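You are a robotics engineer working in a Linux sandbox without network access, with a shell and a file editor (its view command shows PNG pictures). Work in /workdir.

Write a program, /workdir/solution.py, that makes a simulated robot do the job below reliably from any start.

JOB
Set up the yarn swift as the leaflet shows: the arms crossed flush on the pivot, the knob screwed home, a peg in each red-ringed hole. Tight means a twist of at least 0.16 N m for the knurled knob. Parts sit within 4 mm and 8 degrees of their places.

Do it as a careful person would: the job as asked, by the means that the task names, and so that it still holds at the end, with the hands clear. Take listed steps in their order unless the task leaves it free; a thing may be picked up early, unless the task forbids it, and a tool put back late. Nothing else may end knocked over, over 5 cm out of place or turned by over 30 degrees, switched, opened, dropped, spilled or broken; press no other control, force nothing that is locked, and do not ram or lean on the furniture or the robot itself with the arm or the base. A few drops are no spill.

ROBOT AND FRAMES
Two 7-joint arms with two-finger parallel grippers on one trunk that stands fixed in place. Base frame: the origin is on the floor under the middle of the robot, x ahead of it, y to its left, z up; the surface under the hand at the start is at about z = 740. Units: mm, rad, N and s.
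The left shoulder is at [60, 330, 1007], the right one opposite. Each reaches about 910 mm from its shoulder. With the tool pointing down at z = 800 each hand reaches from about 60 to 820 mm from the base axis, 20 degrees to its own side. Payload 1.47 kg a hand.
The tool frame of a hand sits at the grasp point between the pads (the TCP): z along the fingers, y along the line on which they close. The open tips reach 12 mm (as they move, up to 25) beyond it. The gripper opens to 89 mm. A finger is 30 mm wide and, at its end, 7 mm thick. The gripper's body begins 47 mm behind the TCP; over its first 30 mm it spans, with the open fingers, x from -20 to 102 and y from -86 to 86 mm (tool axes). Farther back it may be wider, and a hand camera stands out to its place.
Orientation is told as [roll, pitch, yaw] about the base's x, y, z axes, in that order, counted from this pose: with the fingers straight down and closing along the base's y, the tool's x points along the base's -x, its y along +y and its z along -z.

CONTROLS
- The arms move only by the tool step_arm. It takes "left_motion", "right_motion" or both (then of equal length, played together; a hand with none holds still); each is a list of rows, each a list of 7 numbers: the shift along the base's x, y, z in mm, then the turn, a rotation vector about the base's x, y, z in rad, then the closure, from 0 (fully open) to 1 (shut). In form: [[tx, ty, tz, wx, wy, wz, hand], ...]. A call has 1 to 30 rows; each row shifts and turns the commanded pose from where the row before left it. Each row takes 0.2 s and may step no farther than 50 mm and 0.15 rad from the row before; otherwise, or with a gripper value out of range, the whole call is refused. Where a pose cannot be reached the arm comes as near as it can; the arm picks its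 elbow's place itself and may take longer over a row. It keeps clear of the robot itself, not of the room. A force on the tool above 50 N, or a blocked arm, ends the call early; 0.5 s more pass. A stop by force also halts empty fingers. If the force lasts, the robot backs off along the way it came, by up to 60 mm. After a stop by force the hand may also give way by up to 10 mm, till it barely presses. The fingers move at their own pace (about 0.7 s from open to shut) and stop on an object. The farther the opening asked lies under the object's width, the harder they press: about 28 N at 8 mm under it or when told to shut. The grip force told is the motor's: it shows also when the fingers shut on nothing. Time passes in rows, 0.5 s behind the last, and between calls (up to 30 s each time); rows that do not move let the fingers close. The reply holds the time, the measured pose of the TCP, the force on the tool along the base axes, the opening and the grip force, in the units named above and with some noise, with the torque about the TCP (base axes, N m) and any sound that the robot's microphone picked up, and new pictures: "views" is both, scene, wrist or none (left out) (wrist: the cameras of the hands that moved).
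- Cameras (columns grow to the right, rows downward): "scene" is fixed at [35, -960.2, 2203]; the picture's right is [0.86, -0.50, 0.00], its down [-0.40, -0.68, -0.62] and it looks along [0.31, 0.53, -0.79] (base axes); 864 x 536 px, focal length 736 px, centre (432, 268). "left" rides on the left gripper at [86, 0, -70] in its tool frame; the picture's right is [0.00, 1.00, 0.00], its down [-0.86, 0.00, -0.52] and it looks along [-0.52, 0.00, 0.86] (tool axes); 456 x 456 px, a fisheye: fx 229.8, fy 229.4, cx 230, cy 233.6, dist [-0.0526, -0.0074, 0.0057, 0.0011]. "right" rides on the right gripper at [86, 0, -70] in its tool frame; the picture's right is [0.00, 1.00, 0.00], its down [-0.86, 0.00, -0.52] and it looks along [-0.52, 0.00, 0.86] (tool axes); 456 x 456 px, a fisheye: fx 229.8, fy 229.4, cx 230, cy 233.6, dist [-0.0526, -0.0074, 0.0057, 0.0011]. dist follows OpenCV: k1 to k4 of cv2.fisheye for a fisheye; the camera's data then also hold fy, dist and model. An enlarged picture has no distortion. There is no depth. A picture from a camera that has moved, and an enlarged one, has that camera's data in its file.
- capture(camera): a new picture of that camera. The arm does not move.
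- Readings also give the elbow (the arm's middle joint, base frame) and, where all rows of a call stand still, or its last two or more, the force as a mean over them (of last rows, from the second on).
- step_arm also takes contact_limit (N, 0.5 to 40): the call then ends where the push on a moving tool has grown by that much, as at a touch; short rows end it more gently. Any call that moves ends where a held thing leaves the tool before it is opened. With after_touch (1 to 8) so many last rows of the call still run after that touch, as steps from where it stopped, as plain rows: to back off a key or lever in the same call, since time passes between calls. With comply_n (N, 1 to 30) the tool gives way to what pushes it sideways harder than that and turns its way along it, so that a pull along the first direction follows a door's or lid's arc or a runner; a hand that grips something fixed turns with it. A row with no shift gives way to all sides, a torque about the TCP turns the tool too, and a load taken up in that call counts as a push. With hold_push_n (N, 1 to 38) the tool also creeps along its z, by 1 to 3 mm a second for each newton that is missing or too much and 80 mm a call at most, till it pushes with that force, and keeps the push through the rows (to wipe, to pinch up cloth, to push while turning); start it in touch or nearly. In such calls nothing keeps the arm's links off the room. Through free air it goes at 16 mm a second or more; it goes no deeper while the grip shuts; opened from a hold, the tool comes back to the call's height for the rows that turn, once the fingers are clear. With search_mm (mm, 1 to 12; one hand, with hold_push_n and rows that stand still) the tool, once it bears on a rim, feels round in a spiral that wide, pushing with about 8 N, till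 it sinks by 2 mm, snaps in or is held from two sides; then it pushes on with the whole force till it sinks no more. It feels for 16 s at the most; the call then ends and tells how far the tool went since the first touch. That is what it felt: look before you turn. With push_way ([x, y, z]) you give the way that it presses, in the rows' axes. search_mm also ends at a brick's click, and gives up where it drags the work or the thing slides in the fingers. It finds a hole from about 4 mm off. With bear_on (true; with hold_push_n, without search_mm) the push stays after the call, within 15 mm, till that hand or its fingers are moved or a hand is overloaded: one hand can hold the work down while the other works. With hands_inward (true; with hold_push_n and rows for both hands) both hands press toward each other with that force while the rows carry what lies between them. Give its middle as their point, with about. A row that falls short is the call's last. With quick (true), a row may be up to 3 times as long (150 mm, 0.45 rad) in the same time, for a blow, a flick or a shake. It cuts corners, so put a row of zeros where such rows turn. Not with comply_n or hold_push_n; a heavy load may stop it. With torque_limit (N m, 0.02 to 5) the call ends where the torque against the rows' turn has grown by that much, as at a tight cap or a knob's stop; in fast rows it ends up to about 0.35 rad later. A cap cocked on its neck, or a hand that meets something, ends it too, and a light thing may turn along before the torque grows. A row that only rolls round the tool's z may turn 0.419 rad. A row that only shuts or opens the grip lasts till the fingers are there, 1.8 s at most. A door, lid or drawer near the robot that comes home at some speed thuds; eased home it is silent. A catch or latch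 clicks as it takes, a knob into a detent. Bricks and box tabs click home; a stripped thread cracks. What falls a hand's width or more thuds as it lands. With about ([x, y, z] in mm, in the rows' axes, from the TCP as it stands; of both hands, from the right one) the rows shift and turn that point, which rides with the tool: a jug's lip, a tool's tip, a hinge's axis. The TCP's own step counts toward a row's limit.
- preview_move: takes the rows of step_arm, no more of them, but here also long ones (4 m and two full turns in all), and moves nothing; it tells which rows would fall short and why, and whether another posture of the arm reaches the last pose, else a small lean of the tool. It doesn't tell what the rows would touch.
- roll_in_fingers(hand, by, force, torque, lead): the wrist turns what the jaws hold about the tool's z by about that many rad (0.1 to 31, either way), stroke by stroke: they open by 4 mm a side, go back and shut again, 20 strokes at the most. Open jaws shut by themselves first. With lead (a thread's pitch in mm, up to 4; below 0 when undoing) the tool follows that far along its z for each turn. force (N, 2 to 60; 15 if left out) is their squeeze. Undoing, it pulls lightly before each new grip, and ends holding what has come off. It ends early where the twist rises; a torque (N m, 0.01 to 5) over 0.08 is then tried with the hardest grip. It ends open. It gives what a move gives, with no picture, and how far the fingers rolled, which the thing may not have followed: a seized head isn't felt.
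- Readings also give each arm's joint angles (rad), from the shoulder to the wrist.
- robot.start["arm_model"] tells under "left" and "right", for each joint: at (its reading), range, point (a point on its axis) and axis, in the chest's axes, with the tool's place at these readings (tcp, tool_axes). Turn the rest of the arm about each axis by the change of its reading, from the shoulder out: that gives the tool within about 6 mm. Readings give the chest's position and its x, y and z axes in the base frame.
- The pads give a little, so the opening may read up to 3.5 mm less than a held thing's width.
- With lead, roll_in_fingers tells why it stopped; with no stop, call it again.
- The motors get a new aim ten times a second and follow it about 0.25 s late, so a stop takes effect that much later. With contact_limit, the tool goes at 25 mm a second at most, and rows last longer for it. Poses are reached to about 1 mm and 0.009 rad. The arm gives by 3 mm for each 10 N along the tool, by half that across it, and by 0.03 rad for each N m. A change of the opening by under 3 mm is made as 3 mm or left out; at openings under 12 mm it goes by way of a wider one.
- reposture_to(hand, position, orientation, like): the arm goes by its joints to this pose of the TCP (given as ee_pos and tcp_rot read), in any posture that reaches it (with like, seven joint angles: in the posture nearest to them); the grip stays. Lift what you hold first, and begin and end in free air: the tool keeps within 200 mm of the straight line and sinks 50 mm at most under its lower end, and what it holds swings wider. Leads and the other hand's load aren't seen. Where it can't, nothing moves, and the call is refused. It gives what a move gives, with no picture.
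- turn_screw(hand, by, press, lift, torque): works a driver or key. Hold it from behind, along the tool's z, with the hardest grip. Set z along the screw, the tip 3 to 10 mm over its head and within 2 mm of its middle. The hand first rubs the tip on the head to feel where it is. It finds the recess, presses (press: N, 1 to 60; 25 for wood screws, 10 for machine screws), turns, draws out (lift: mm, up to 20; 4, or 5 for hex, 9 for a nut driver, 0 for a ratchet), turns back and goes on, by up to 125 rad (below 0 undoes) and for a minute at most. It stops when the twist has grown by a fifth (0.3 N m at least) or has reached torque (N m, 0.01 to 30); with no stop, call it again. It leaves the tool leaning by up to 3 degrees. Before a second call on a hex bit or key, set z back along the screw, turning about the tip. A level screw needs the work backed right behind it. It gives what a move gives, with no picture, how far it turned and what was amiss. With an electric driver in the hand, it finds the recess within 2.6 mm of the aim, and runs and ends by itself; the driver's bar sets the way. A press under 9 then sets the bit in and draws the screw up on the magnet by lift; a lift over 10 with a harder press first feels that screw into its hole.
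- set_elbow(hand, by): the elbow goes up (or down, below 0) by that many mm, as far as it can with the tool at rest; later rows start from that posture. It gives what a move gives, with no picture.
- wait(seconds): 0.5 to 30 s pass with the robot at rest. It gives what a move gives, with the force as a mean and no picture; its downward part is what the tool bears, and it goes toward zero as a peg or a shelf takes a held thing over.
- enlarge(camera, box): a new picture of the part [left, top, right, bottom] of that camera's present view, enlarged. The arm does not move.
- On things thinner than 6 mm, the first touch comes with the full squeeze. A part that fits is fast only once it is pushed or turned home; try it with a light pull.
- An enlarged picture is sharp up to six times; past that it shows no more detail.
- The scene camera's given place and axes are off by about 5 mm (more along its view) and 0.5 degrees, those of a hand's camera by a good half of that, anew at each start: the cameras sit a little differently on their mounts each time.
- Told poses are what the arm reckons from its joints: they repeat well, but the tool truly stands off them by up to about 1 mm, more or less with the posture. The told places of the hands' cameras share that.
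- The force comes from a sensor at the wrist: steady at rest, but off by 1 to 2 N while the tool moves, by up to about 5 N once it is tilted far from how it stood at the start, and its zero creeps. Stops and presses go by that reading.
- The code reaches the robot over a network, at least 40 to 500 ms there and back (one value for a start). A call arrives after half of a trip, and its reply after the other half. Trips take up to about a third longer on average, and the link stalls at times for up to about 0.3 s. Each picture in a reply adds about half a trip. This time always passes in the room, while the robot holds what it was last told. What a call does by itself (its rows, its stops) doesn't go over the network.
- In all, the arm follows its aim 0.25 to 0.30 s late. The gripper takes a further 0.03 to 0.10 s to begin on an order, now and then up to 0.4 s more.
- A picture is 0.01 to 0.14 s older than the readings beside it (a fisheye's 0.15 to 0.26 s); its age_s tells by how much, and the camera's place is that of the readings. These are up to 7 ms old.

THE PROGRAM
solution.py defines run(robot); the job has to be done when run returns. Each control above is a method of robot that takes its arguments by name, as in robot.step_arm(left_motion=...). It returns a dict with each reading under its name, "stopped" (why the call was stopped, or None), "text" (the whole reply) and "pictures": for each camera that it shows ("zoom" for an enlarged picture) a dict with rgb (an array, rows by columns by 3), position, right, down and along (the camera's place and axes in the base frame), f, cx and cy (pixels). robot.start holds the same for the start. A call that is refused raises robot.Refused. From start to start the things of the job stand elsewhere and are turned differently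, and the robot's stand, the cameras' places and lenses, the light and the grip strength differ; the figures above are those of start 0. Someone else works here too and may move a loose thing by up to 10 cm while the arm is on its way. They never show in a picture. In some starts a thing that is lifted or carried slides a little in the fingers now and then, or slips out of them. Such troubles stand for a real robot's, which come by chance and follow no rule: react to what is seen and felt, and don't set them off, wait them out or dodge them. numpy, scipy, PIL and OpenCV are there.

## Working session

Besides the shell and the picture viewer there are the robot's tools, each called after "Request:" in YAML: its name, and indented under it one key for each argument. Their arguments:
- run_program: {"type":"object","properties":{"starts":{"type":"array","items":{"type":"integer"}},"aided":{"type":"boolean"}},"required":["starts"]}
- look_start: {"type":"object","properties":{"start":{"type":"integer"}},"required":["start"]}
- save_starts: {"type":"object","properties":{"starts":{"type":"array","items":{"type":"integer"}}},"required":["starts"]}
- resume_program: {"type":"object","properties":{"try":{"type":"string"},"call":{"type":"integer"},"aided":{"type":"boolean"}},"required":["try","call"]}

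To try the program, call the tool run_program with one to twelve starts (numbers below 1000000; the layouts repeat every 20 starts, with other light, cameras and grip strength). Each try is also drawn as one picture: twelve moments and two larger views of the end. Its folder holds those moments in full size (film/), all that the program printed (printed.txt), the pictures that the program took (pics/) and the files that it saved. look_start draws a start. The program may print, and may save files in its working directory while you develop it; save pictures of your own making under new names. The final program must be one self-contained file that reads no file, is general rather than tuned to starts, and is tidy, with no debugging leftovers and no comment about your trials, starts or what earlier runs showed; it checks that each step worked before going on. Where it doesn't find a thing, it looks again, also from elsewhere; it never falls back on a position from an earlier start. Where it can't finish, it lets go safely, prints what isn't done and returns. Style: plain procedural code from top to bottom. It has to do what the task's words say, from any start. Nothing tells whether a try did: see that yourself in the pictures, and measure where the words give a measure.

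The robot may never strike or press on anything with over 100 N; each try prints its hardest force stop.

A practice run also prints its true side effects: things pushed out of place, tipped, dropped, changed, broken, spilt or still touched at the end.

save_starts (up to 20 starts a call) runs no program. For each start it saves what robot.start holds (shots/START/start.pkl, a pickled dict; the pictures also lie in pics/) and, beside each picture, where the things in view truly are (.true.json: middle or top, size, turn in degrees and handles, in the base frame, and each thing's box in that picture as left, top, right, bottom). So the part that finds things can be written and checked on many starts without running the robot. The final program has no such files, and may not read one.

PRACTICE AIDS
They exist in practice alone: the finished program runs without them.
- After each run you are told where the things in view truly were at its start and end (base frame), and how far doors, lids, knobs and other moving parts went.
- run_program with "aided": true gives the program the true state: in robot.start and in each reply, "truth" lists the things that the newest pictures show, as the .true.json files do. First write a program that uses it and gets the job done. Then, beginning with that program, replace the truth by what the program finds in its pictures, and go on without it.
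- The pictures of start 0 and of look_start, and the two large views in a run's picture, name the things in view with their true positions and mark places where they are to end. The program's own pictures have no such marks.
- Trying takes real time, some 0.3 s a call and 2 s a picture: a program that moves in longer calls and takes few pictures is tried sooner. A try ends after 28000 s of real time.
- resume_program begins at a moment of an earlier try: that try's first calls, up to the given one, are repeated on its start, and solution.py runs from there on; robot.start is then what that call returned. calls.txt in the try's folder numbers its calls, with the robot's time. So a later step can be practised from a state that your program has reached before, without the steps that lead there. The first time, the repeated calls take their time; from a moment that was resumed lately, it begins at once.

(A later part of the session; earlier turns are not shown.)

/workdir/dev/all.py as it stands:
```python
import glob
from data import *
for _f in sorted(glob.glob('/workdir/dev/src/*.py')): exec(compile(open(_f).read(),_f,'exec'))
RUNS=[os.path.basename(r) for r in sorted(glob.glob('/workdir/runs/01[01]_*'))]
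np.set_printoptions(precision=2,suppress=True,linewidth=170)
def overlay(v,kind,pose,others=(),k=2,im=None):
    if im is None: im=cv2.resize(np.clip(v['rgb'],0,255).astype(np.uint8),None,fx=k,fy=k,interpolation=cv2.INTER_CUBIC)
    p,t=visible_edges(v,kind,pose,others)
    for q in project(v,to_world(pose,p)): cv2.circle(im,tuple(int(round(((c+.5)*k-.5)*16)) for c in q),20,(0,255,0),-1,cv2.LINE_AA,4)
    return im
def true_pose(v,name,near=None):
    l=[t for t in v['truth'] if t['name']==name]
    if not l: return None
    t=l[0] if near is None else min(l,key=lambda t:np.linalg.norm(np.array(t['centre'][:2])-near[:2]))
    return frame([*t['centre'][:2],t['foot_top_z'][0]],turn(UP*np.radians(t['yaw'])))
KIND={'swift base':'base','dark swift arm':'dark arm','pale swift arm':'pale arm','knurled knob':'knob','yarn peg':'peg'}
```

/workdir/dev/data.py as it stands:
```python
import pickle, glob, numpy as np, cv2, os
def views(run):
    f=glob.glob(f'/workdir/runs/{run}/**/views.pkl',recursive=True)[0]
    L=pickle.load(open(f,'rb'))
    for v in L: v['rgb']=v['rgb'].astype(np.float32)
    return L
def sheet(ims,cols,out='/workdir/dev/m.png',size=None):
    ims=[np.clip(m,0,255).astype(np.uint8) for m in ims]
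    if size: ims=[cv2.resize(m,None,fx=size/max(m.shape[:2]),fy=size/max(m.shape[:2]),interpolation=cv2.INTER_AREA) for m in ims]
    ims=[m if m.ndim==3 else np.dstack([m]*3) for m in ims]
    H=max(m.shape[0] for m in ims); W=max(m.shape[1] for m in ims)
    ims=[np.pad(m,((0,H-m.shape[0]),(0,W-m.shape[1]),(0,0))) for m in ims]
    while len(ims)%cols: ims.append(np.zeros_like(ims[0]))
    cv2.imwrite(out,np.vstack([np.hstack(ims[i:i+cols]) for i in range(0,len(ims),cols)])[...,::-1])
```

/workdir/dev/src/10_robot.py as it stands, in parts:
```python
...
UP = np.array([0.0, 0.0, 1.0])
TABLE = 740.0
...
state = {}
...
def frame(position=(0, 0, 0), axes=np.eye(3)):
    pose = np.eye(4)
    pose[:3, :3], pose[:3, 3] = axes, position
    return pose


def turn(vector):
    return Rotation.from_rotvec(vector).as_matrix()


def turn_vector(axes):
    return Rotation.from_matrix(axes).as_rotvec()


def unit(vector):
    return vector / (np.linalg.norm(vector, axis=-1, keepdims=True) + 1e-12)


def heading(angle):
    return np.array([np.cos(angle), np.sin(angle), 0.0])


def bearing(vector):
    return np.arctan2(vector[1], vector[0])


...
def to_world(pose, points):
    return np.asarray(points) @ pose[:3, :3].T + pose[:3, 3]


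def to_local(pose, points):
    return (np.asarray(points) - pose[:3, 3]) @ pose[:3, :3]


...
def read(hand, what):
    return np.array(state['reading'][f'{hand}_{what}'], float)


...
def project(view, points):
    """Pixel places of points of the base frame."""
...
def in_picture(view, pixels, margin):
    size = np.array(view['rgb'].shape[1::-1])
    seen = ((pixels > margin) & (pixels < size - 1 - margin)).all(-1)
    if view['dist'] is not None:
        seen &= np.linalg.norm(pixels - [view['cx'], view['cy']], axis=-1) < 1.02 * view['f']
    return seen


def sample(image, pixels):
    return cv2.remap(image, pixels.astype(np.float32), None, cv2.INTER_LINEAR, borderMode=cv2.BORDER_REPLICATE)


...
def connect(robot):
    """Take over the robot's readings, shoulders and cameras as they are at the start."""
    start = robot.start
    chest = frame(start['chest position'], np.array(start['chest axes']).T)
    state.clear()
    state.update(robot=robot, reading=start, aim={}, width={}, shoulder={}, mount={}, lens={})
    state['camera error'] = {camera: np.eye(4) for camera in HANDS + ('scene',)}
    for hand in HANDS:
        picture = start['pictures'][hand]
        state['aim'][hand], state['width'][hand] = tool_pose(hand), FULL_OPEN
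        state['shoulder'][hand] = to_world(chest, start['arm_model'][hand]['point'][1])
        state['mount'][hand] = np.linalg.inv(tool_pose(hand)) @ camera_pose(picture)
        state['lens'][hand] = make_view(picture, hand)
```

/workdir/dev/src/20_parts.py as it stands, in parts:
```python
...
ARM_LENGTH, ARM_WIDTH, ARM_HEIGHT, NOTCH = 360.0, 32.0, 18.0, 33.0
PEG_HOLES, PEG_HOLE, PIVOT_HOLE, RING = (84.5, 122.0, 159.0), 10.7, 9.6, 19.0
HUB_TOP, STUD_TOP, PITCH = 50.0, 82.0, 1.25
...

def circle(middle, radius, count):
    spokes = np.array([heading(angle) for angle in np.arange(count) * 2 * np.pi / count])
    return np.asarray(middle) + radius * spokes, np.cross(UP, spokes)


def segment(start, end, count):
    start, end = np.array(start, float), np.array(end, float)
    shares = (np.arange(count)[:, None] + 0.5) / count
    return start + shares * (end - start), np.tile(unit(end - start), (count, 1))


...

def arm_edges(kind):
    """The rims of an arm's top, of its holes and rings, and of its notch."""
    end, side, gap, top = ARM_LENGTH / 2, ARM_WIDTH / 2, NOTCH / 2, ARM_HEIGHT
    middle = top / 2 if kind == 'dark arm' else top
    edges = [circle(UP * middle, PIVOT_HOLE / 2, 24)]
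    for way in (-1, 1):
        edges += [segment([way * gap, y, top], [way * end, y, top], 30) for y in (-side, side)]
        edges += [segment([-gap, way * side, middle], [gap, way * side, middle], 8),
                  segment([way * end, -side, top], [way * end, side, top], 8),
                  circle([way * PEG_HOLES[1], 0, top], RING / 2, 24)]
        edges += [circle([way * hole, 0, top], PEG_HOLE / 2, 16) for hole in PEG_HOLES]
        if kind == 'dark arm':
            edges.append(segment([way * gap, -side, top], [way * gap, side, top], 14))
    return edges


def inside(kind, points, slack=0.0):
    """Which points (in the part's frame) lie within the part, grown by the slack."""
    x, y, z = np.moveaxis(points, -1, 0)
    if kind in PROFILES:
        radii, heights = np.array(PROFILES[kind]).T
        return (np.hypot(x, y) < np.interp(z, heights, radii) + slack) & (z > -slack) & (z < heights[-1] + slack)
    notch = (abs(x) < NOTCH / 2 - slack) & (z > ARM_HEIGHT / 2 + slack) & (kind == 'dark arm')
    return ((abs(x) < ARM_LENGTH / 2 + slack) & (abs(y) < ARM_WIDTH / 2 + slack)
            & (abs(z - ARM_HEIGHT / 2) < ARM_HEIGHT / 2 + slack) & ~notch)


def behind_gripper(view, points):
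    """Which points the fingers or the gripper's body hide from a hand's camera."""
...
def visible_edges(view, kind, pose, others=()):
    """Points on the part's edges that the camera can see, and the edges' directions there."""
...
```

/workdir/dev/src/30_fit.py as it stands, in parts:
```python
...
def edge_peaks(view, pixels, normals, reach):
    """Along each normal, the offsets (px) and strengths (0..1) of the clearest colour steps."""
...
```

Request:
run_program:
  starts: [0]
  aided: true

```text
start 0: the program ran to its end; ended at 96 s after 57 calls; force stops 0; side effects: none; picture: runs/012_start0/film.png
truly, at the start (base frame, mm): swift base middle [557.0, -120.0, 781.0], turned 3.0 degrees; dark swift arm middle [579.0, 132.0, 749.0], turned -173.0 degrees; pale swift arm middle [622.0, 231.0, 749.0], turned 1.0 degrees; yarn peg middle [430.0, -342.0, 800.0], turned -88.0 degrees; yarn peg middle [481.0, -341.0, 800.0], turned -88.0 degrees; yarn peg middle [533.0, -339.0, 800.0], turned -88.0 degrees; yarn peg middle [585.0, -337.0, 800.0], turned -88.0 degrees; knurled knob middle [695.0, -364.0, 751.0], turned 166.0 degrees; peg holder middle [507.0, -340.0, 750.0], turned -88.0 degrees; knob nut middle [408.0, 338.0, 752.0], turned -90.0 degrees
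truly, at the end (base frame, mm): swift base middle [557.0, -120.0, 781.0], turned 3.0 degrees; dark swift arm middle [579.0, 132.0, 749.0], turned -173.0 degrees; pale swift arm middle [622.0, 231.0, 749.0], turned 1.0 degrees; yarn peg middle [429.0, -342.0, 800.0], turned -88.0 degrees; yarn peg middle [481.0, -341.0, 800.0], turned -88.0 degrees; yarn peg middle [533.0, -339.0, 800.0], turned -88.0 degrees; yarn peg middle [585.0, -337.0, 800.0], turned -88.0 degrees; knurled knob middle [694.0, -365.0, 751.0], turned 162.0 degrees; peg holder middle [507.0, -340.0, 750.0], turned -88.0 degrees; leaflet middle [838.0, -153.0, 873.0], turned -88.0 degrees; knob nut middle [408.0, 338.0, 752.0], turned -90.0 degrees; knob nut middle [408.0, 400.0, 752.0], turned -90.0 degrees; basket hoop middle [568.0, 380.0, 747.0], turned 0.0 degrees
21.3
[0.3, 0, 0] [-0.9  0.2 -0.1] [-0.003 -0.001 -0.004]
[0.3, 0, 0] [-1.2  0.2 -0.1] [-0.003 -0.001 -0.004]
[0.3, 0, 0] [-0.5 -0.4 -0.3] [-0.003 -0.001 -0.004]
[-0.3, 0, 0] [-0.3 -0.3 -0.3] [-0.003 -0.001 -0.004]
[-0.3, 0, 0] [-0.8  0.2 -0.5] [-0.003 -0.001 -0.004]
[0, 0.3, 0] [-0.8 -0.1 -0.5] [-0.003 -0.001 -0.004]
[0, 0.3, 0] [-0.8 -0.4 -0.5] [-0.003 -0.001 -0.004]
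[0, -0.3, 0] [-0.8 -0.1 -0.5] [-0.003 -0.001 -0.004]
[0, -0.3, 0] [-0.8  0.2 -0.5] [-0.003 -0.001 -0.004]
[0, 0, -0.3] [-0.8  0.2 -0.2] [-0.003 -0.001 -0.004]
[0, 0, -0.3] [-0.8  0.2  0.1] [-0.003 -0.001 -0.004]
[0, 0, -5] [-0.7 -0.1 -0.3] [-0.003  0.001 -0.004]
[0, 0, -5] [-0.2  0.2  0.2] [-0.003 -0.001 -0.004]
[0, 0, 10] [-0.4  0.2 -0.3] [-0.003 -0.001 -0.004]
[5, 0, 0] [-0.5 -0.3 -0.2] [-0.003 -0.001 -0.004]
[0, 5, 0] [-0.3 -0.3  0.5] [-0.003 -0.001 -0.004]
[-5, -5, 0] [-0.5  0.5  0.1] [-0.003 -0.001 -0.004]
33.5
```

```bash
cd /workdir/dev; cat > t.py <<'E'
from all import *
L=views('012_start0')
print([v['tag'] for v in L])
sheet([v['rgb'] for v in L],4,size=456)
E
python t.py
```

```text
['base', 'base', 'peg own', 'peg', 'peg', 'knob own', 'knob', 'knob']
```

View /workdir/dev/m.png

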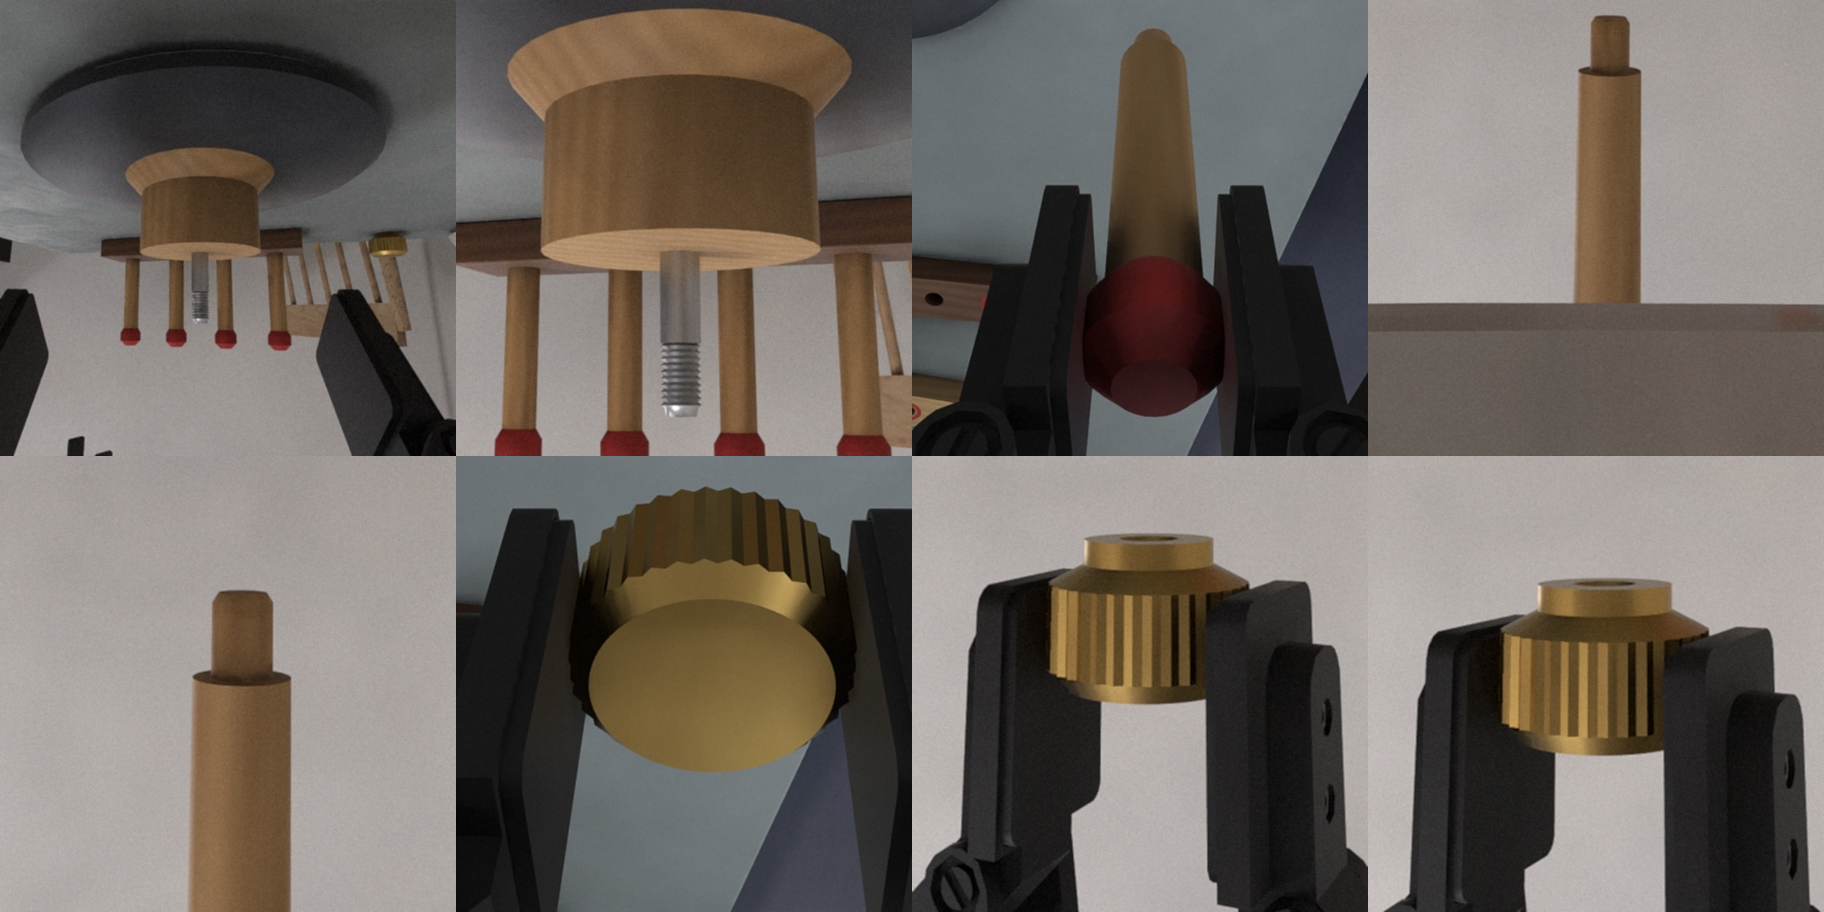

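```bash
cd /workdir/dev; cat > ba.py <<'E'
from all import *
import sys
PROFILES['base']=[(82,0),(82,6),(35,11),(28,19),(28,50),(4,50),(4,68),(4,81),(3.15,82)]
PROFILES['knob']=[(11,0),(11,4.5),(16.6,8),(16.6,20.5),(13.7,23)]
PROFILES['peg']=[(4,0),(4.85,1.5),(4.85,14),(8,14),(8,88),(11,95),(11,101),(6.5,106)]
S=views('012_start0')
def data(kind):
    out=[]
    name=[k for k,v in KIND.items() if v==kind][0]
    for r in RUNS:
        for v in views(r):
            if v['tag']==name: out.append([v,true_pose(v,name,v['tool'][:3,3]+20*v['tool'][:3,0])])
    for v in S:
        if v['tag'].startswith(kind):
            g={'base':frame([557,-120,740]),'peg':frame([430,-150,907]),'knob':frame([430,-150,981])}[kind]
            out+=[[v,g]]*3
    return out
def ba(kind,fix_r,fix_z):
    D=data(kind); H=PROFILES[kind][-1][1]
    for it in range(7):
        prof=np.array(PROFILES[kind],float); R=list(dict.fromkeys(prof[:,0])); Z=list(dict.fromkeys(prof[:,1])); n=len(R)+len(Z)
        A=np.eye(n)*0.3; b=np.zeros(n); sh=[]
        for j in fix_r: A[j,j]+=1e7
        for j in fix_z: j=len(R)+j%len(Z); A[j,j]+=1e7
        for d in D:
            v,g=d; tilt=.004 if kind=='base' else 0.01
            p,s=fit(v,kind,g,[3,3,3,tilt,tilt,0],(0,0,H*.7)); sh.append(s)
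            if s<0.35: continue
            P,T=visible_edges(v,kind,p); px=project(v,to_world(p,P))
            N=unit(project(v,to_world(p,P+.1*T))-px)[:,::-1]*[1,-1]
            rng=max(7,int(16-3*it))
            pl,st=edge_peaks(v,px,N,rng); w=st*np.exp(-.5*(pl/(rng/2.5 if it<5 else 1.5))**2); k=w.argmax(1); i=np.arange(len(P)); e=pl[i,k]; w=w[i,k]*4
            def dn(Q): return ((project(v,to_world(p,P+.01*Q))-px)*N).sum(1)/.01
            rad=P*[1,1,0]; rr=np.linalg.norm(rad,axis=1); J=np.zeros((len(P),n+5))
            J[i,np.abs(rr[:,None]-R).argmin(1)]=dn(unit(rad))
            J[i,len(R)+np.abs(P[:,2:]-Z).argmin(1)]=dn(UP*np.ones_like(P))*(abs(T[:,2])<.5)
            for a in range(3): J[:,n+a]=dn(np.eye(3)[a]*np.ones_like(P))
            for a in range(2): J[:,n+3+a]=dn(np.cross(np.eye(3)[a],P-UP*H*.7))
            M=J.T@(J*w[:,None]); m=J.T@(w*e)
            off=np.linalg.inv(g)@p; cur=np.r_[to_world(off,UP*H*.7)-UP*H*.7,turn_vector(off[:3,:3])[:2]]
            pw=1/np.array([2,2,2,tilt,tilt])**2*5
            M[n:,n:]+=np.diag(pw); m[n:]-=pw*cur
            K=M[:n,n:]@np.linalg.inv(M[n:,n:]); A+=M[:n,:n]-K@M[n:,:n]; b+=m[:n]-K@m[n:]
        x=np.linalg.solve(A,b)
        PROFILES[kind]=[(r+x[R.index(r)],z+x[len(R)+Z.index(z)]) for r,z in prof]
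    print(kind,np.round(np.mean(sh),2),np.round(np.min(sh),2),np.round(PROFILES[kind],2).tolist())
    ims=[]
    for v,g in [D[0],D[-1],D[-4],D[-7]]:
        p,s=fit(v,kind,g,[3,3,3,.01,.01,0],(0,0,H*.7)); ims.append(overlay(v,kind,p))
    return ims
sheet(ba('base',[],[0,-1])+ba('knob',[],[0,-1])+ba('peg',[],[0,-1]),4,size=480)
E
python ba.py
```

```text
base 0.86 0.79 [[82.37, 0.0], [82.37, 8.46], [36.18, 12.44], [28.15, 21.55], [28.15, 49.71], [4.02, 49.71], [4.02, 68.32], [4.02, 79.72], [3.04, 82.0]]
knob 0.79 0.75 [[10.9, 0.0], [10.9, 4.01], [16.6, 7.0], [16.6, 20.01], [13.93, 23.0]]
peg 0.82 0.69 [[1.75, -0.0], [4.82, 0.32], [4.82, 13.36], [7.91, 13.36], [7.91, 88.3], [10.74, 93.02], [10.74, 100.94], [5.86, 106.0]]
```

View /workdir/dev/m.png

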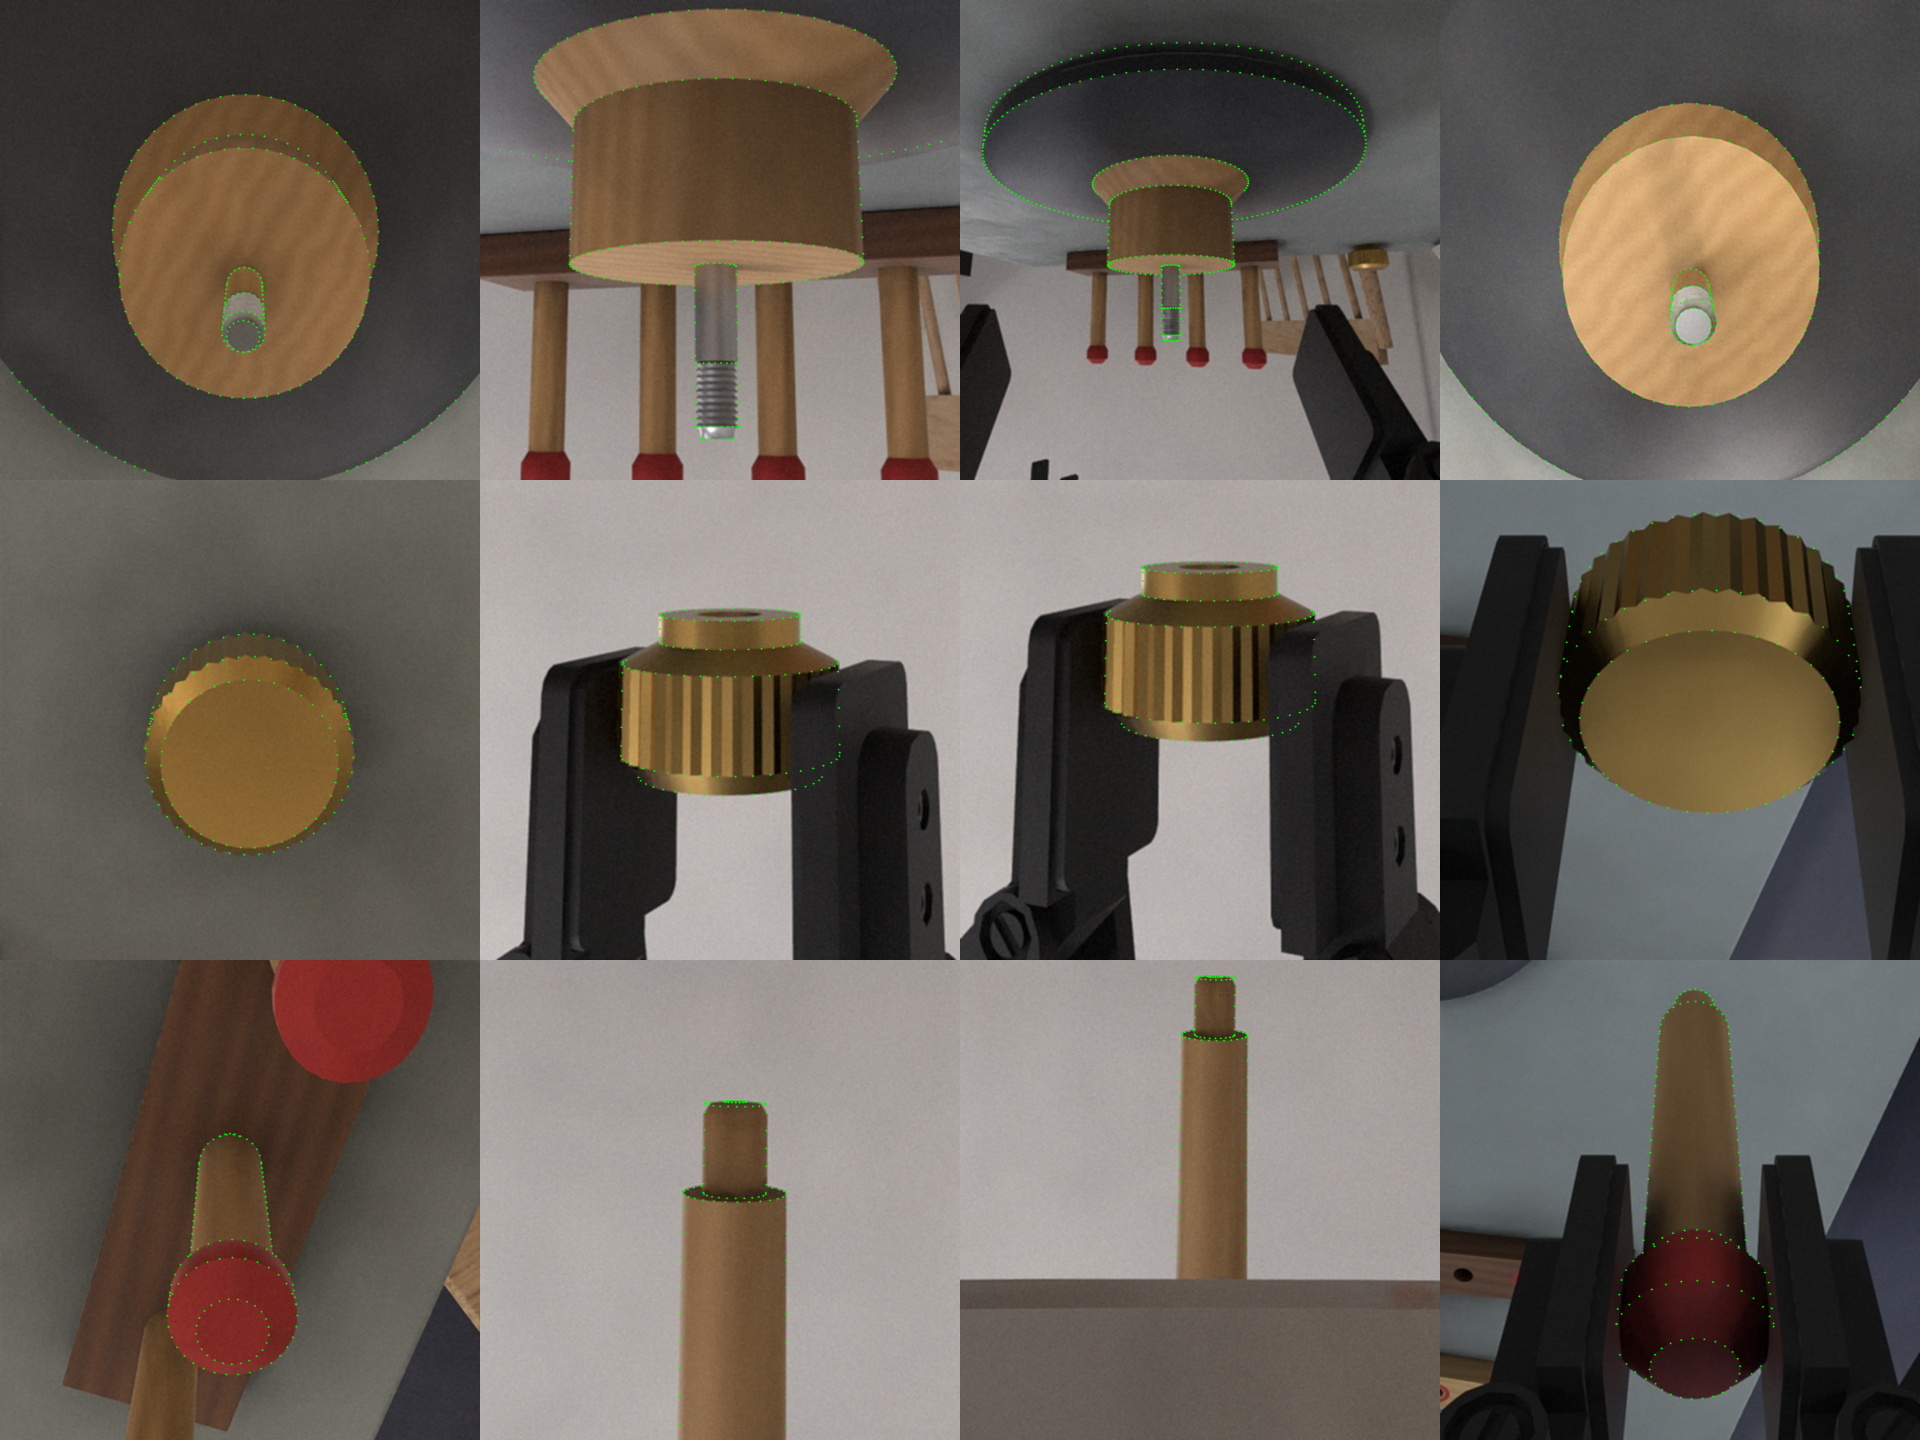

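```bash
cd /workdir/dev; python - <<'E'
s=open('ba.py').read()
s=s.replace("PROFILES['base']=[(82,0),(82,6),(35,11),(28,19),(28,50),(4,50),(4,68),(4,81),(3.15,82)]","PROFILES['base']=[(81.9,2),(81.9,9),(36,13),(28,22),(28,50),(4,50),(4,68.5),(4,80),(3.05,82)]")
s=s.replace("[(4,0),(4.85,1.5),(4.85,14),(8,14),(8,88),(11,95),(11,101),(6.5,106)]","[(3.8,0),(4.85,1.8),(4.85,13),(7.9,13),(7.9,88),(10.8,93),(10.8,101),(5.9,106)]")
s=s.replace("sheet(ba('base',[],[0,-1])+ba('knob',[],[0,-1])+ba('peg',[],[0,-1]),4,size=480)","ba('base',[0],[4]); ba('peg',[0],[0,1,2,-1])")
s+='''
v=S[4]; p,s=fit(v,'peg',frame([430,-150,907]),[3,3,3,.01,.01,0],(0,0,7))
e=to_local(p,v['pose'][:3,3]); u=heading(bearing(e)+np.pi/2)
X,Z=np.meshgrid(np.arange(-400,400)/40,np.arange(680,-120,-1)/40)
im=sample(v['rgb'],project(v,to_world(p,X[...,None]*u+Z[...,None]*UP)))
for z in (0,1,2,13): im[680-z*40,::3]=(0,255,0)
for x in (-8,-5,-4,4,5,8): im[::3,400+x*40]=(0,255,0)
sheet([im],1)
# arms
res={}
for r in RUNS:
    for v in views(r):
        if v['tag'].endswith('swift arm'):
            k=KIND[v['tag']]; p,s=fit(v,k,true_pose(v,v['tag']),[3,3,3,.005,.005,.02],(0,0,18))
            near=v['f']>500
            C=[(0,9 if k=='dark arm' else 18,4.8)]+([] if near else [(w*h,18,5.35) for w in(-1,1) for h in PEG_HOLES]+[(w*122,18,9.5) for w in (-1,1)])
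            for x,z,rad in C:
                P,T=circle([x,0,z],rad,32); px=project(v,to_world(p,P))
                if not in_picture(v,px,10).all() or np.ptp(px[:,0])<(14 if not near else 0): continue
                N=unit(project(v,to_world(p,P+.1*T))-px)[:,::-1]*[1,-1]; pl,st=edge_peaks(v,px,N,6); w=st*np.exp(-.5*(pl/1.5)**2); j=w.argmax(1); i=np.arange(32)
                dn=lambda Q:((project(v,to_world(p,P+.01*Q))-px)*N).sum(1)/.01
                J=np.c_[dn(np.array([1.,0,0])),dn(np.array([0,1.,0])),dn(unit(P-[x,0,z]))]
                a=np.linalg.lstsq(J*w[i,j][:,None],pl[i,j]*w[i,j],rcond=None)[0]
                res.setdefault((k,abs(x),rad,near),[]).append([abs(x+a[0]) if x else a[0],a[1],2*(rad+a[2]),s])
for k,a in sorted(res.items()): print(k,len(a),np.median(a,0),np.std(a,0))
'''
open('ba2.py','w').write(s)
E
python ba2.py
```

```text
base 0.86 0.79 [[81.9, 0.7], [81.9, 9.03], [35.98, 12.94], [28.0, 22.0], [28.0, 50.0], [4.0, 50.0], [4.0, 68.51], [4.0, 79.83], [3.02, 82.1]]
peg 0.82 0.68 [[3.8, -0.0], [4.96, 1.8], [4.96, 13.0], [7.88, 13.0], [7.88, 88.32], [10.71, 93.01], [10.71, 100.95], [5.85, 106.0]]
('dark arm', 0, 4.8, False) 1 [-0.   -0.12  8.85  0.95] [0. 0. 0. 0.]
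('dark arm', 0, 4.8, True) 11 [ 0.01 -0.03  9.55  0.92] [0.03 0.04 0.05 0.03]
('dark arm', 84.5, 5.35, False) 12 [84.86 -0.03  9.92  0.95] [0.06 0.05 0.21 0.01]
('dark arm', 122.0, 5.35, False) 10 [122.06  -0.03  11.51   0.94] [0.02 0.03 0.13 0.02]
('dark arm', 122, 9.5, False) 20 [121.99   0.02  19.34   0.94] [0.12 0.04 0.51 0.02]
('dark arm', 159.0, 5.35, False) 1 [158.92  -0.04  10.18   0.92] [0. 0. 0. 0.]
('pale arm', 0, 4.8, False) 1 [-0.07  0.03  8.83  0.96] [0. 0. 0. 0.]
('pale arm', 0, 4.8, True) 11 [0.   0.01 9.48 0.94] [3.48 0.16 6.88 0.13]
('pale arm', 84.5, 5.35, False) 12 [84.88  0.03  9.95  0.96] [0.05 0.05 0.23 0.02]
('pale arm', 122.0, 5.35, False) 10 [121.92   0.    10.32   0.95] [0.06 0.06 0.22 0.03]
('pale arm', 122, 9.5, False) 20 [122.08   0.02  18.74   0.95] [0.14 0.04 0.13 0.03]
```

View /workdir/dev/m.png

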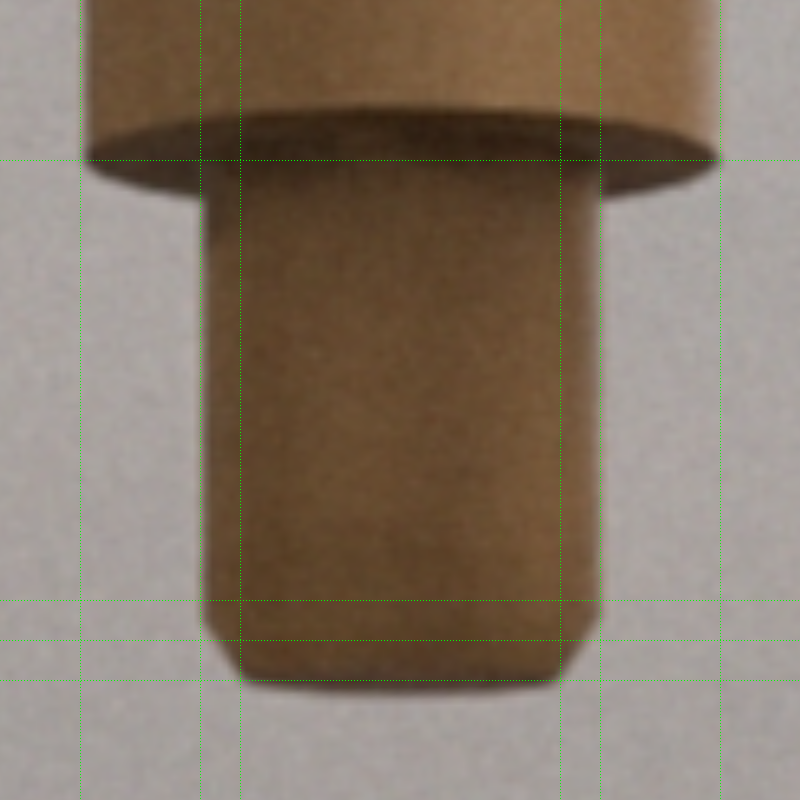

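```bash
cd /workdir/dev; python - <<'E'
s=open('src/20_parts.py').read()
a=s.index("PEG_HOLES,"); b=s.index("def circle")
s=s[:a]+'''PEG_HOLES, PEG_HOLE, PIVOT_HOLE, RING = (85.0, 122.0, 159.0), 10.5, 9.5, (12.6, 19.0)
BASE_RADIUS, HUB_TOP, STUD_TOP, PITCH = 81.9, 50.0, 82.0, 1.25
KNOB_HEIGHT, PEG_LENGTH, PEG_TIP, HOLDER_FLOOR = 23.0, 106.0, 13.0, 7.0
LEAFLET_WIDTH, LEAFLET_DEPTH, LEAFLET_HEIGHT = 420.0, 193.0, 265.0

# Turned parts: (radius, height) from the bottom up.
PROFILES = {
    'base': [(BASE_RADIUS, 0.7), (BASE_RADIUS, 9), (36, 13), (28, 22), (28, HUB_TOP), (4, HUB_TOP),
             (4, 68.5), (4, 80), (3, STUD_TOP)],
    'knob': [(10.9, 0), (10.9, 4), (16.6, 7), (16.6, 20), (13.95, KNOB_HEIGHT)],
    'peg': [(3.95, 0), (4.95, 1.5), (4.95, PEG_TIP), (7.9, PEG_TIP), (7.9, 88.3), (10.75, 93),
            (10.75, 101), (5.9, PEG_LENGTH)],
}


'''+s[b:]
a=s.index("def arm_edges"); b=s.index("def inside")
s=s[:a]+'''def arm_edges(kind):
    """The rims of an arm's top, of its holes and rings, and of its notch."""
    end, side, gap, top = ARM_LENGTH / 2, ARM_WIDTH / 2, NOTCH / 2, ARM_HEIGHT
    middle = top / 2 if kind == 'dark arm' else top
    edges = [circle(UP * middle, PIVOT_HOLE / 2, 24)]
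    for way in (-1, 1):
        edges += [segment([way * gap, y, top], [way * end, y, top], 40) for y in (-side, side)]
        edges += [segment([-gap, way * side, middle], [gap, way * side, middle], 8),
                  segment([way * end, -side, top], [way * end, side, top], 8),
                  segment([way * gap, -side, top], [way * gap, side, top], 12)]
        edges += [circle([way * hole, 0, top], PEG_HOLE / 2, 16) for hole in PEG_HOLES]
        edges += [circle([way * hole, 0, top], size / 2, 24) for hole in state['rings'].get(kind, ()) for size in RING]
    return edges


'''+s[b:]
open('src/20_parts.py','w').write(s)
s=open('src/10_robot.py').read()
s=s.replace("mount={}, lens={})","mount={}, lens={}, rings={})")
open('src/10_robot.py','w').write(s)
E
echo "state['rings']={'dark arm':[122],'pale arm':[122]}" >> all.py
cat > src/35_find.py <<'E'


# ---------------------------------------------------------------- finding things

CELL = 3.0
COLOURS = ('wood', 'pale', 'dark', 'red', 'light')


def ramp(values, low, high):
    return np.clip((values - low) / (high - low), 0, 1)


def colour_maps(view):
    """For each pixel, how much it has of each of the COLOURS, judged against the greys in view."""
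    if 'colours' not in view:
        logs = np.log(cv2.GaussianBlur(view['rgb'], (0, 0), 0.6) + 8)
        tints = np.dstack([logs[..., 0] - logs[..., 1], logs[..., 1] - logs[..., 2], logs.mean(-1)])
        upper = tints[:2 * len(tints) // 3]
        grey = (abs(upper[..., 0]) < 0.16) & (abs(upper[..., 1] - 0.05) < 0.16) & (upper[..., 2] > 4.2)
        red, yellow, light = np.moveaxis(tints - (np.median(upper[grey], 0) if grey.any() else 0), -1, 0)
        wood = ramp(red + yellow, 0.15, 0.4) * ramp(red, 0.03, 0.12) * ramp(yellow - red, -0.6, -0.3)
        pale = ramp(yellow - red, -0.08, 0.04)
        maps = [wood, wood * pale, wood * (1 - pale), ramp(red - yellow, 0.25, 0.65), light / 0.4]
        view['colours'] = np.dstack(maps).astype(np.float32)
    return view['colours']


def top_view(views, grid, height):
    """The colours on a level grid at this height above the table, merged from the views that see it."""
    points = np.dstack([grid, np.full(grid.shape[:2], TABLE + height)])
    total, weights = 0.0, 0.0
    for view in views:
        pixels, rays = project(view, points), view['pose'][:3, 3] - points
        seen = in_picture(view, pixels, 2) & ~behind_gripper(view, points)
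        weight = ramp(cv2.distanceTransform(seen.astype(np.uint8), cv2.DIST_L2, 3), 1, 25)
        weight = weight * (100 * rays[..., 2] / (rays ** 2).sum(-1)) ** 3
        total, weights = total + weight[..., None] * sample(colour_maps(view), pixels), weights + weight
    with np.errstate(invalid='ignore'):
        return (total / weights[..., None]).astype(np.float32)


def ring_pairs(more, more_height, less, less_height, count=12):
    return list(zip(circle(UP * more_height, more, count)[0], circle(UP * less_height, less, count)[0]))


def pattern(kind):
    """What marks a thing: groups of (colour, pairs), where each pair's first point has more of the
    colour than its second; and the turns about the vertical that are to be tried."""
    if kind == 'base':
        return [('wood', ring_pairs(20, HUB_TOP, 62, 10)), ('light', ring_pairs(92, 10, 72, 10, 16))], [0.0]
    if kind == 'knob':
        return [('wood', ring_pairs(11, KNOB_HEIGHT, 25, KNOB_HEIGHT)),
                ('pale', ring_pairs(4, KNOB_HEIGHT, 34, KNOB_HEIGHT))], [0.0]
    if kind == 'peg':
        height = HOLDER_FLOOR + PEG_LENGTH - 7
        return [('red', ring_pairs(6, height, 19, height)), ('red', ring_pairs(0, height, 26, height))], [0.0]
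    if kind == 'leaflet':
        half, slope = LEAFLET_WIDTH / 2, LEAFLET_DEPTH / LEAFLET_HEIGHT
        groups = [[([5, y, 0], [-9, y, 0]) for y in np.linspace(10 - half, half - 10, 16)]]
        groups += [[([slope * z + x, way * (half - 5), z], [slope * z + x, way * (half + 9), z])
                    for z in (0, 40, 80) for x in (8, 20)] for way in (-1, 1)]
        return [('light', pairs) for pairs in groups], np.arange(-1.2, 1.2, 0.03)
    top, end = ARM_HEIGHT, ARM_LENGTH / 2
    groups = [[([way * x, side * 10, top], [way * x, side * 29, top]) for x in (30, 65, 103, 140, 172) for side in (-1, 1)]
              for way in (-1, 1)]
    groups.append([([way * (end - 7), y, top], [way * (end + 9), y, top]) for way in (-1, 1) for y in (-7, 7)])
    return [(kind.split()[0], pairs) for pairs in groups], np.arange(0, np.pi, 0.04)


def find(views, kind, middle, reach, count=1):
    """The likeliest places of a thing within `reach` of a point, as (score from 0 to 1, pose), best first."""
    groups, angles = pattern(kind)
    groups = [(COLOURS.index(colour), np.array(pairs, float)) for colour, pairs in groups]
    points = np.vstack([pairs.reshape(-1, 3) for _, pairs in groups])
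    rim, cells = int(np.hypot(*points.T[:2]).max() / CELL) + 2, (np.ones(2) * reach / CELL).astype(int)
    axes = [middle[axis] + CELL * np.arange(-cells[axis] - rim, cells[axis] + rim + 1) for axis in (0, 1)]
    grid = np.dstack(np.meshgrid(*axes, indexing='ij'))
    tops = {height: np.moveaxis(top_view(views, grid, height), -1, 0).copy() for height in set(points[:, 2])}

    def probe(colour, point):
        row, column = np.round(point[:2] / CELL).astype(int) + rim
        return tops[point[2]][colour, row:row + 2 * cells[0] + 1, column:column + 2 * cells[1] + 1]

    best, best_angle = np.zeros(2 * cells + 1), np.zeros(2 * cells + 1)
    for angle in angles:
        score = 1.0
        for colour, pairs in groups:
            pairs = np.round(pairs @ turn(UP * angle).T, 6)
            steps = sum(np.nan_to_num(np.clip(probe(colour, more) - probe(colour, less), -1, 1), nan=0.2)
                        for more, less in pairs)
            score = score * np.maximum(steps / len(pairs), 0) ** (1 / len(groups))
        best_angle[score > best], best = angle, np.maximum(best, score)
    grid, found = grid[rim:-rim, rim:-rim], []
    for _ in range(count):
        cell = np.unravel_index(np.argmax(best), best.shape)
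        floor = TABLE + (HOLDER_FLOOR if kind == 'peg' else 0)
        found.append((float(best[cell]), frame([*grid[cell], floor], turn(UP * best_angle[cell]))))
        best[np.linalg.norm(grid - grid[cell], axis=-1) < max(30, 0.8 * CELL * rim)] = 0
    return found
E
cat > tf.py <<'E'
from all import *
import time,sys
for r in RUNS:
    L=views(r); S=[v for v in L if v['tag']=='survey']; T={}
    for v in L[:11]:
        for t in v['truth'] or []: T[(t['name'],tuple(t['centre']))]=t
    out=r[4:]; t0=time.time()
    for name,kind in list(KIND.items())+[('leaflet','leaflet')]:
        ts=[t for t in T.values() if t['name']==name]
        n={'peg':4,'leaflet':2}.get(kind,1)
        F=find(S,kind,[560,130],[400,720],n+1); out+=f' | {kind[:4]}'
        for j,(s,p) in enumerate(F):
            c=to_world(p,[96.5,0,0]) if kind=='leaflet' else p[:3,3]
            t=min(ts,key=lambda t:np.linalg.norm(t['centre'][:2]-c[:2])); e=np.linalg.norm(t['centre'][:2]-c[:2])
            out+=f' {s:.2f}'+(f'/{e:.0f}' if j<n else '*')
    print(out,f'{time.time()-t0:.0f}s')
E
python tf.py
```

```text
start12 | base 0.98/7 0.41* | dark 0.98/2 0.33* | pale 0.99/4 0.33* | knob 0.99/1 0.79* | peg 0.99/4 0.99/4 0.99/4 0.99/3 0.72* | leaf 0.74/6 0.47/758 0.46* 5sTraceback (most recent call last):
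  File "/workdir/dev/tf.py", line 14, in <module>
    t=min(ts,key=lambda t:np.linalg.norm(t['centre'][:2]-c[:2])); e=np.linalg.norm(t['centre'][:2]-c[:2])
ValueError: min() iterable argument is empty
```

```bash
cd /workdir/dev; sed -i "s/ts=\[t for t in T.values() if t\['name'\]==name\]/ts=[t for t in T.values() if t['name']==name] or [{'centre':np.zeros(3)}]/; s/out+=f' {s:.2f}'+(f'\/{e:.0f}' if j<n else '\*')/out+=f' {s:.2f}'+(f'\/{e:.0f}' if j<n and e<30 else f'@{c[0]:.0f},{c[1]:.0f}' if s>.45 else '*')/" tf.py; python tf.py
```

```text
start12 | base 0.98/7 0.41* | dark 0.98/2 0.33* | pale 0.99/4 0.33* | knob 0.99/1 0.79@575,655 | peg 0.99/4 0.99/4 0.99/4 0.99/3 0.72@254,568 | leaf 0.74/6 0.47@714,-81 0.46@311,708 5s
start5 | base 0.94/7 0.37* | dark 0.93/0 0.27* | pale 0.98/4 0.49@593,820 | knob 0.79@755,394 0.76@377,-95 | peg 1.00/3 1.00/2 0.99/3 0.99/0 0.50@434,310 | leaf 0.92@894,82 0.62@846,748 0.56@476,-469 5s
start0 | base 0.97/4 0.44* | dark 0.84/4 0.32* | pale 0.94/2 0.39* | knob 0.95/4 0.74@458,229 | peg 0.99/1 0.99/3 0.99/3 0.99/3 0.55@623,751 | leaf 0.87@834,589 0.70@842,-149 0.54@373,-183 5s
start1 | base 0.96/4 0.47@644,847 | dark 0.96/1 0.30* | pale 0.96/2 0.39* | knob 0.96/4 0.82@857,616 | peg 1.00/1 1.00/2 1.00/0 0.99/1 0.60@716,850 | leaf 0.90@962,-20 0.63@942,643 0.54@494,-143 5s
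start2 | base 0.98/7 0.42* | dark 0.91/0 0.36* | pale 0.96/0 0.48@533,766 | knob 0.94/2 0.78@338,133 | peg 0.98/4 0.98/4 0.98/1 0.97/1 0.55@575,841 | leaf 0.89@782,691 0.79@830,-11 0.57@318,-78 5s
start3 | base 0.92/10 0.39* | dark 0.94/6 0.36* | pale 0.98/4 0.47@539,769 | knob 0.98/1 0.74@317,367 | peg 1.00/4 1.00/4 1.00/6 0.99/5 0.54@581,844 | leaf 0.64/9 0.62@792,694 0.52@365,-113 5s
start4 | base 0.98/6 0.35* | dark 0.74/5 0.30* | pale 0.80/6 0.38* | knob 0.95/1 0.68@407,226 | peg 0.99/4 0.98/3 0.97/4 0.96/2 0.57@575,757 | leaf 0.91@821,-83 0.83@786,595 0.58@344,-203 5s
start6 | base 0.96/5 0.39* | dark 0.96/4 0.29* | pale 0.98/3 0.40* | knob 0.92/6 0.81@860,715 | peg 0.99/1 0.99/3 0.99/2 0.98/0 0.30* | leaf 0.93@986,52 0.63@944,745 0.53@494,-35 5s
start7 | base 0.96/6 0.41* | dark 0.84/2 0.33* | pale 0.89/4 0.39* | knob 0.95/6 0.79@809,565 | peg 1.00/4 1.00/4 1.00/4 0.99/5 0.56@680,808 | leaf 0.87@894,-80 0.67@894,589 0.59@446,-209 5s
start8 | base 0.98/2 0.40* | dark 0.88/3 0.34* | pale 0.95/2 0.47@530,718 | knob 0.91/4 0.76@680,301 | peg 0.99/3 0.99/3 0.98/1 0.96/2 0.62@575,802 | leaf 0.77@812,-74 0.73@782,646 0.55@344,-140 5s
start9 | base 0.97/2 0.40* | dark 0.85/2 0.32* | pale 0.92/4 0.45* | knob 0.74@797,295 0.70@479,289 | peg 0.97/5 0.96/5 0.96/4 0.96/4 0.56@575,796 | leaf 0.85@782,640 0.82@824,-86 0.56@436,511 5s
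```

```bash
cd /workdir/dev; cat > t.py <<'E'
from all import *
ims=[]
for r in ('010_start5','011_start9','011_start8'):
    L=views(r); S=[v for v in L if v['tag']=='survey']
    p=[true_pose(v,'knurled knob') for v in L if v['truth']]; p=[q for q in p if q is not None][0]
    g=np.dstack(np.meshgrid(p[0,3]+np.arange(-60,60,.6),p[1,3]+np.arange(-60,60,.6),indexing='ij')); P=np.dstack([g,np.full(g.shape[:2],763)])
    for v in S[3:5]+S[6:]: ims.append(sample(v['rgb'],project(v,P))*(in_picture(v,project(v,P),2)&~behind_gripper(v,P))[...,None])
    ims.append([v for v in L if v['tag']=='knurled knob'][0]['rgb'][::2,::2][14:-14,14:-14])
    ims.append(np.nan_to_num(top_view(S,g,23)[...,0])*255)
sheet(ims,8)
E
python t.py
```

```text
(no output)
```

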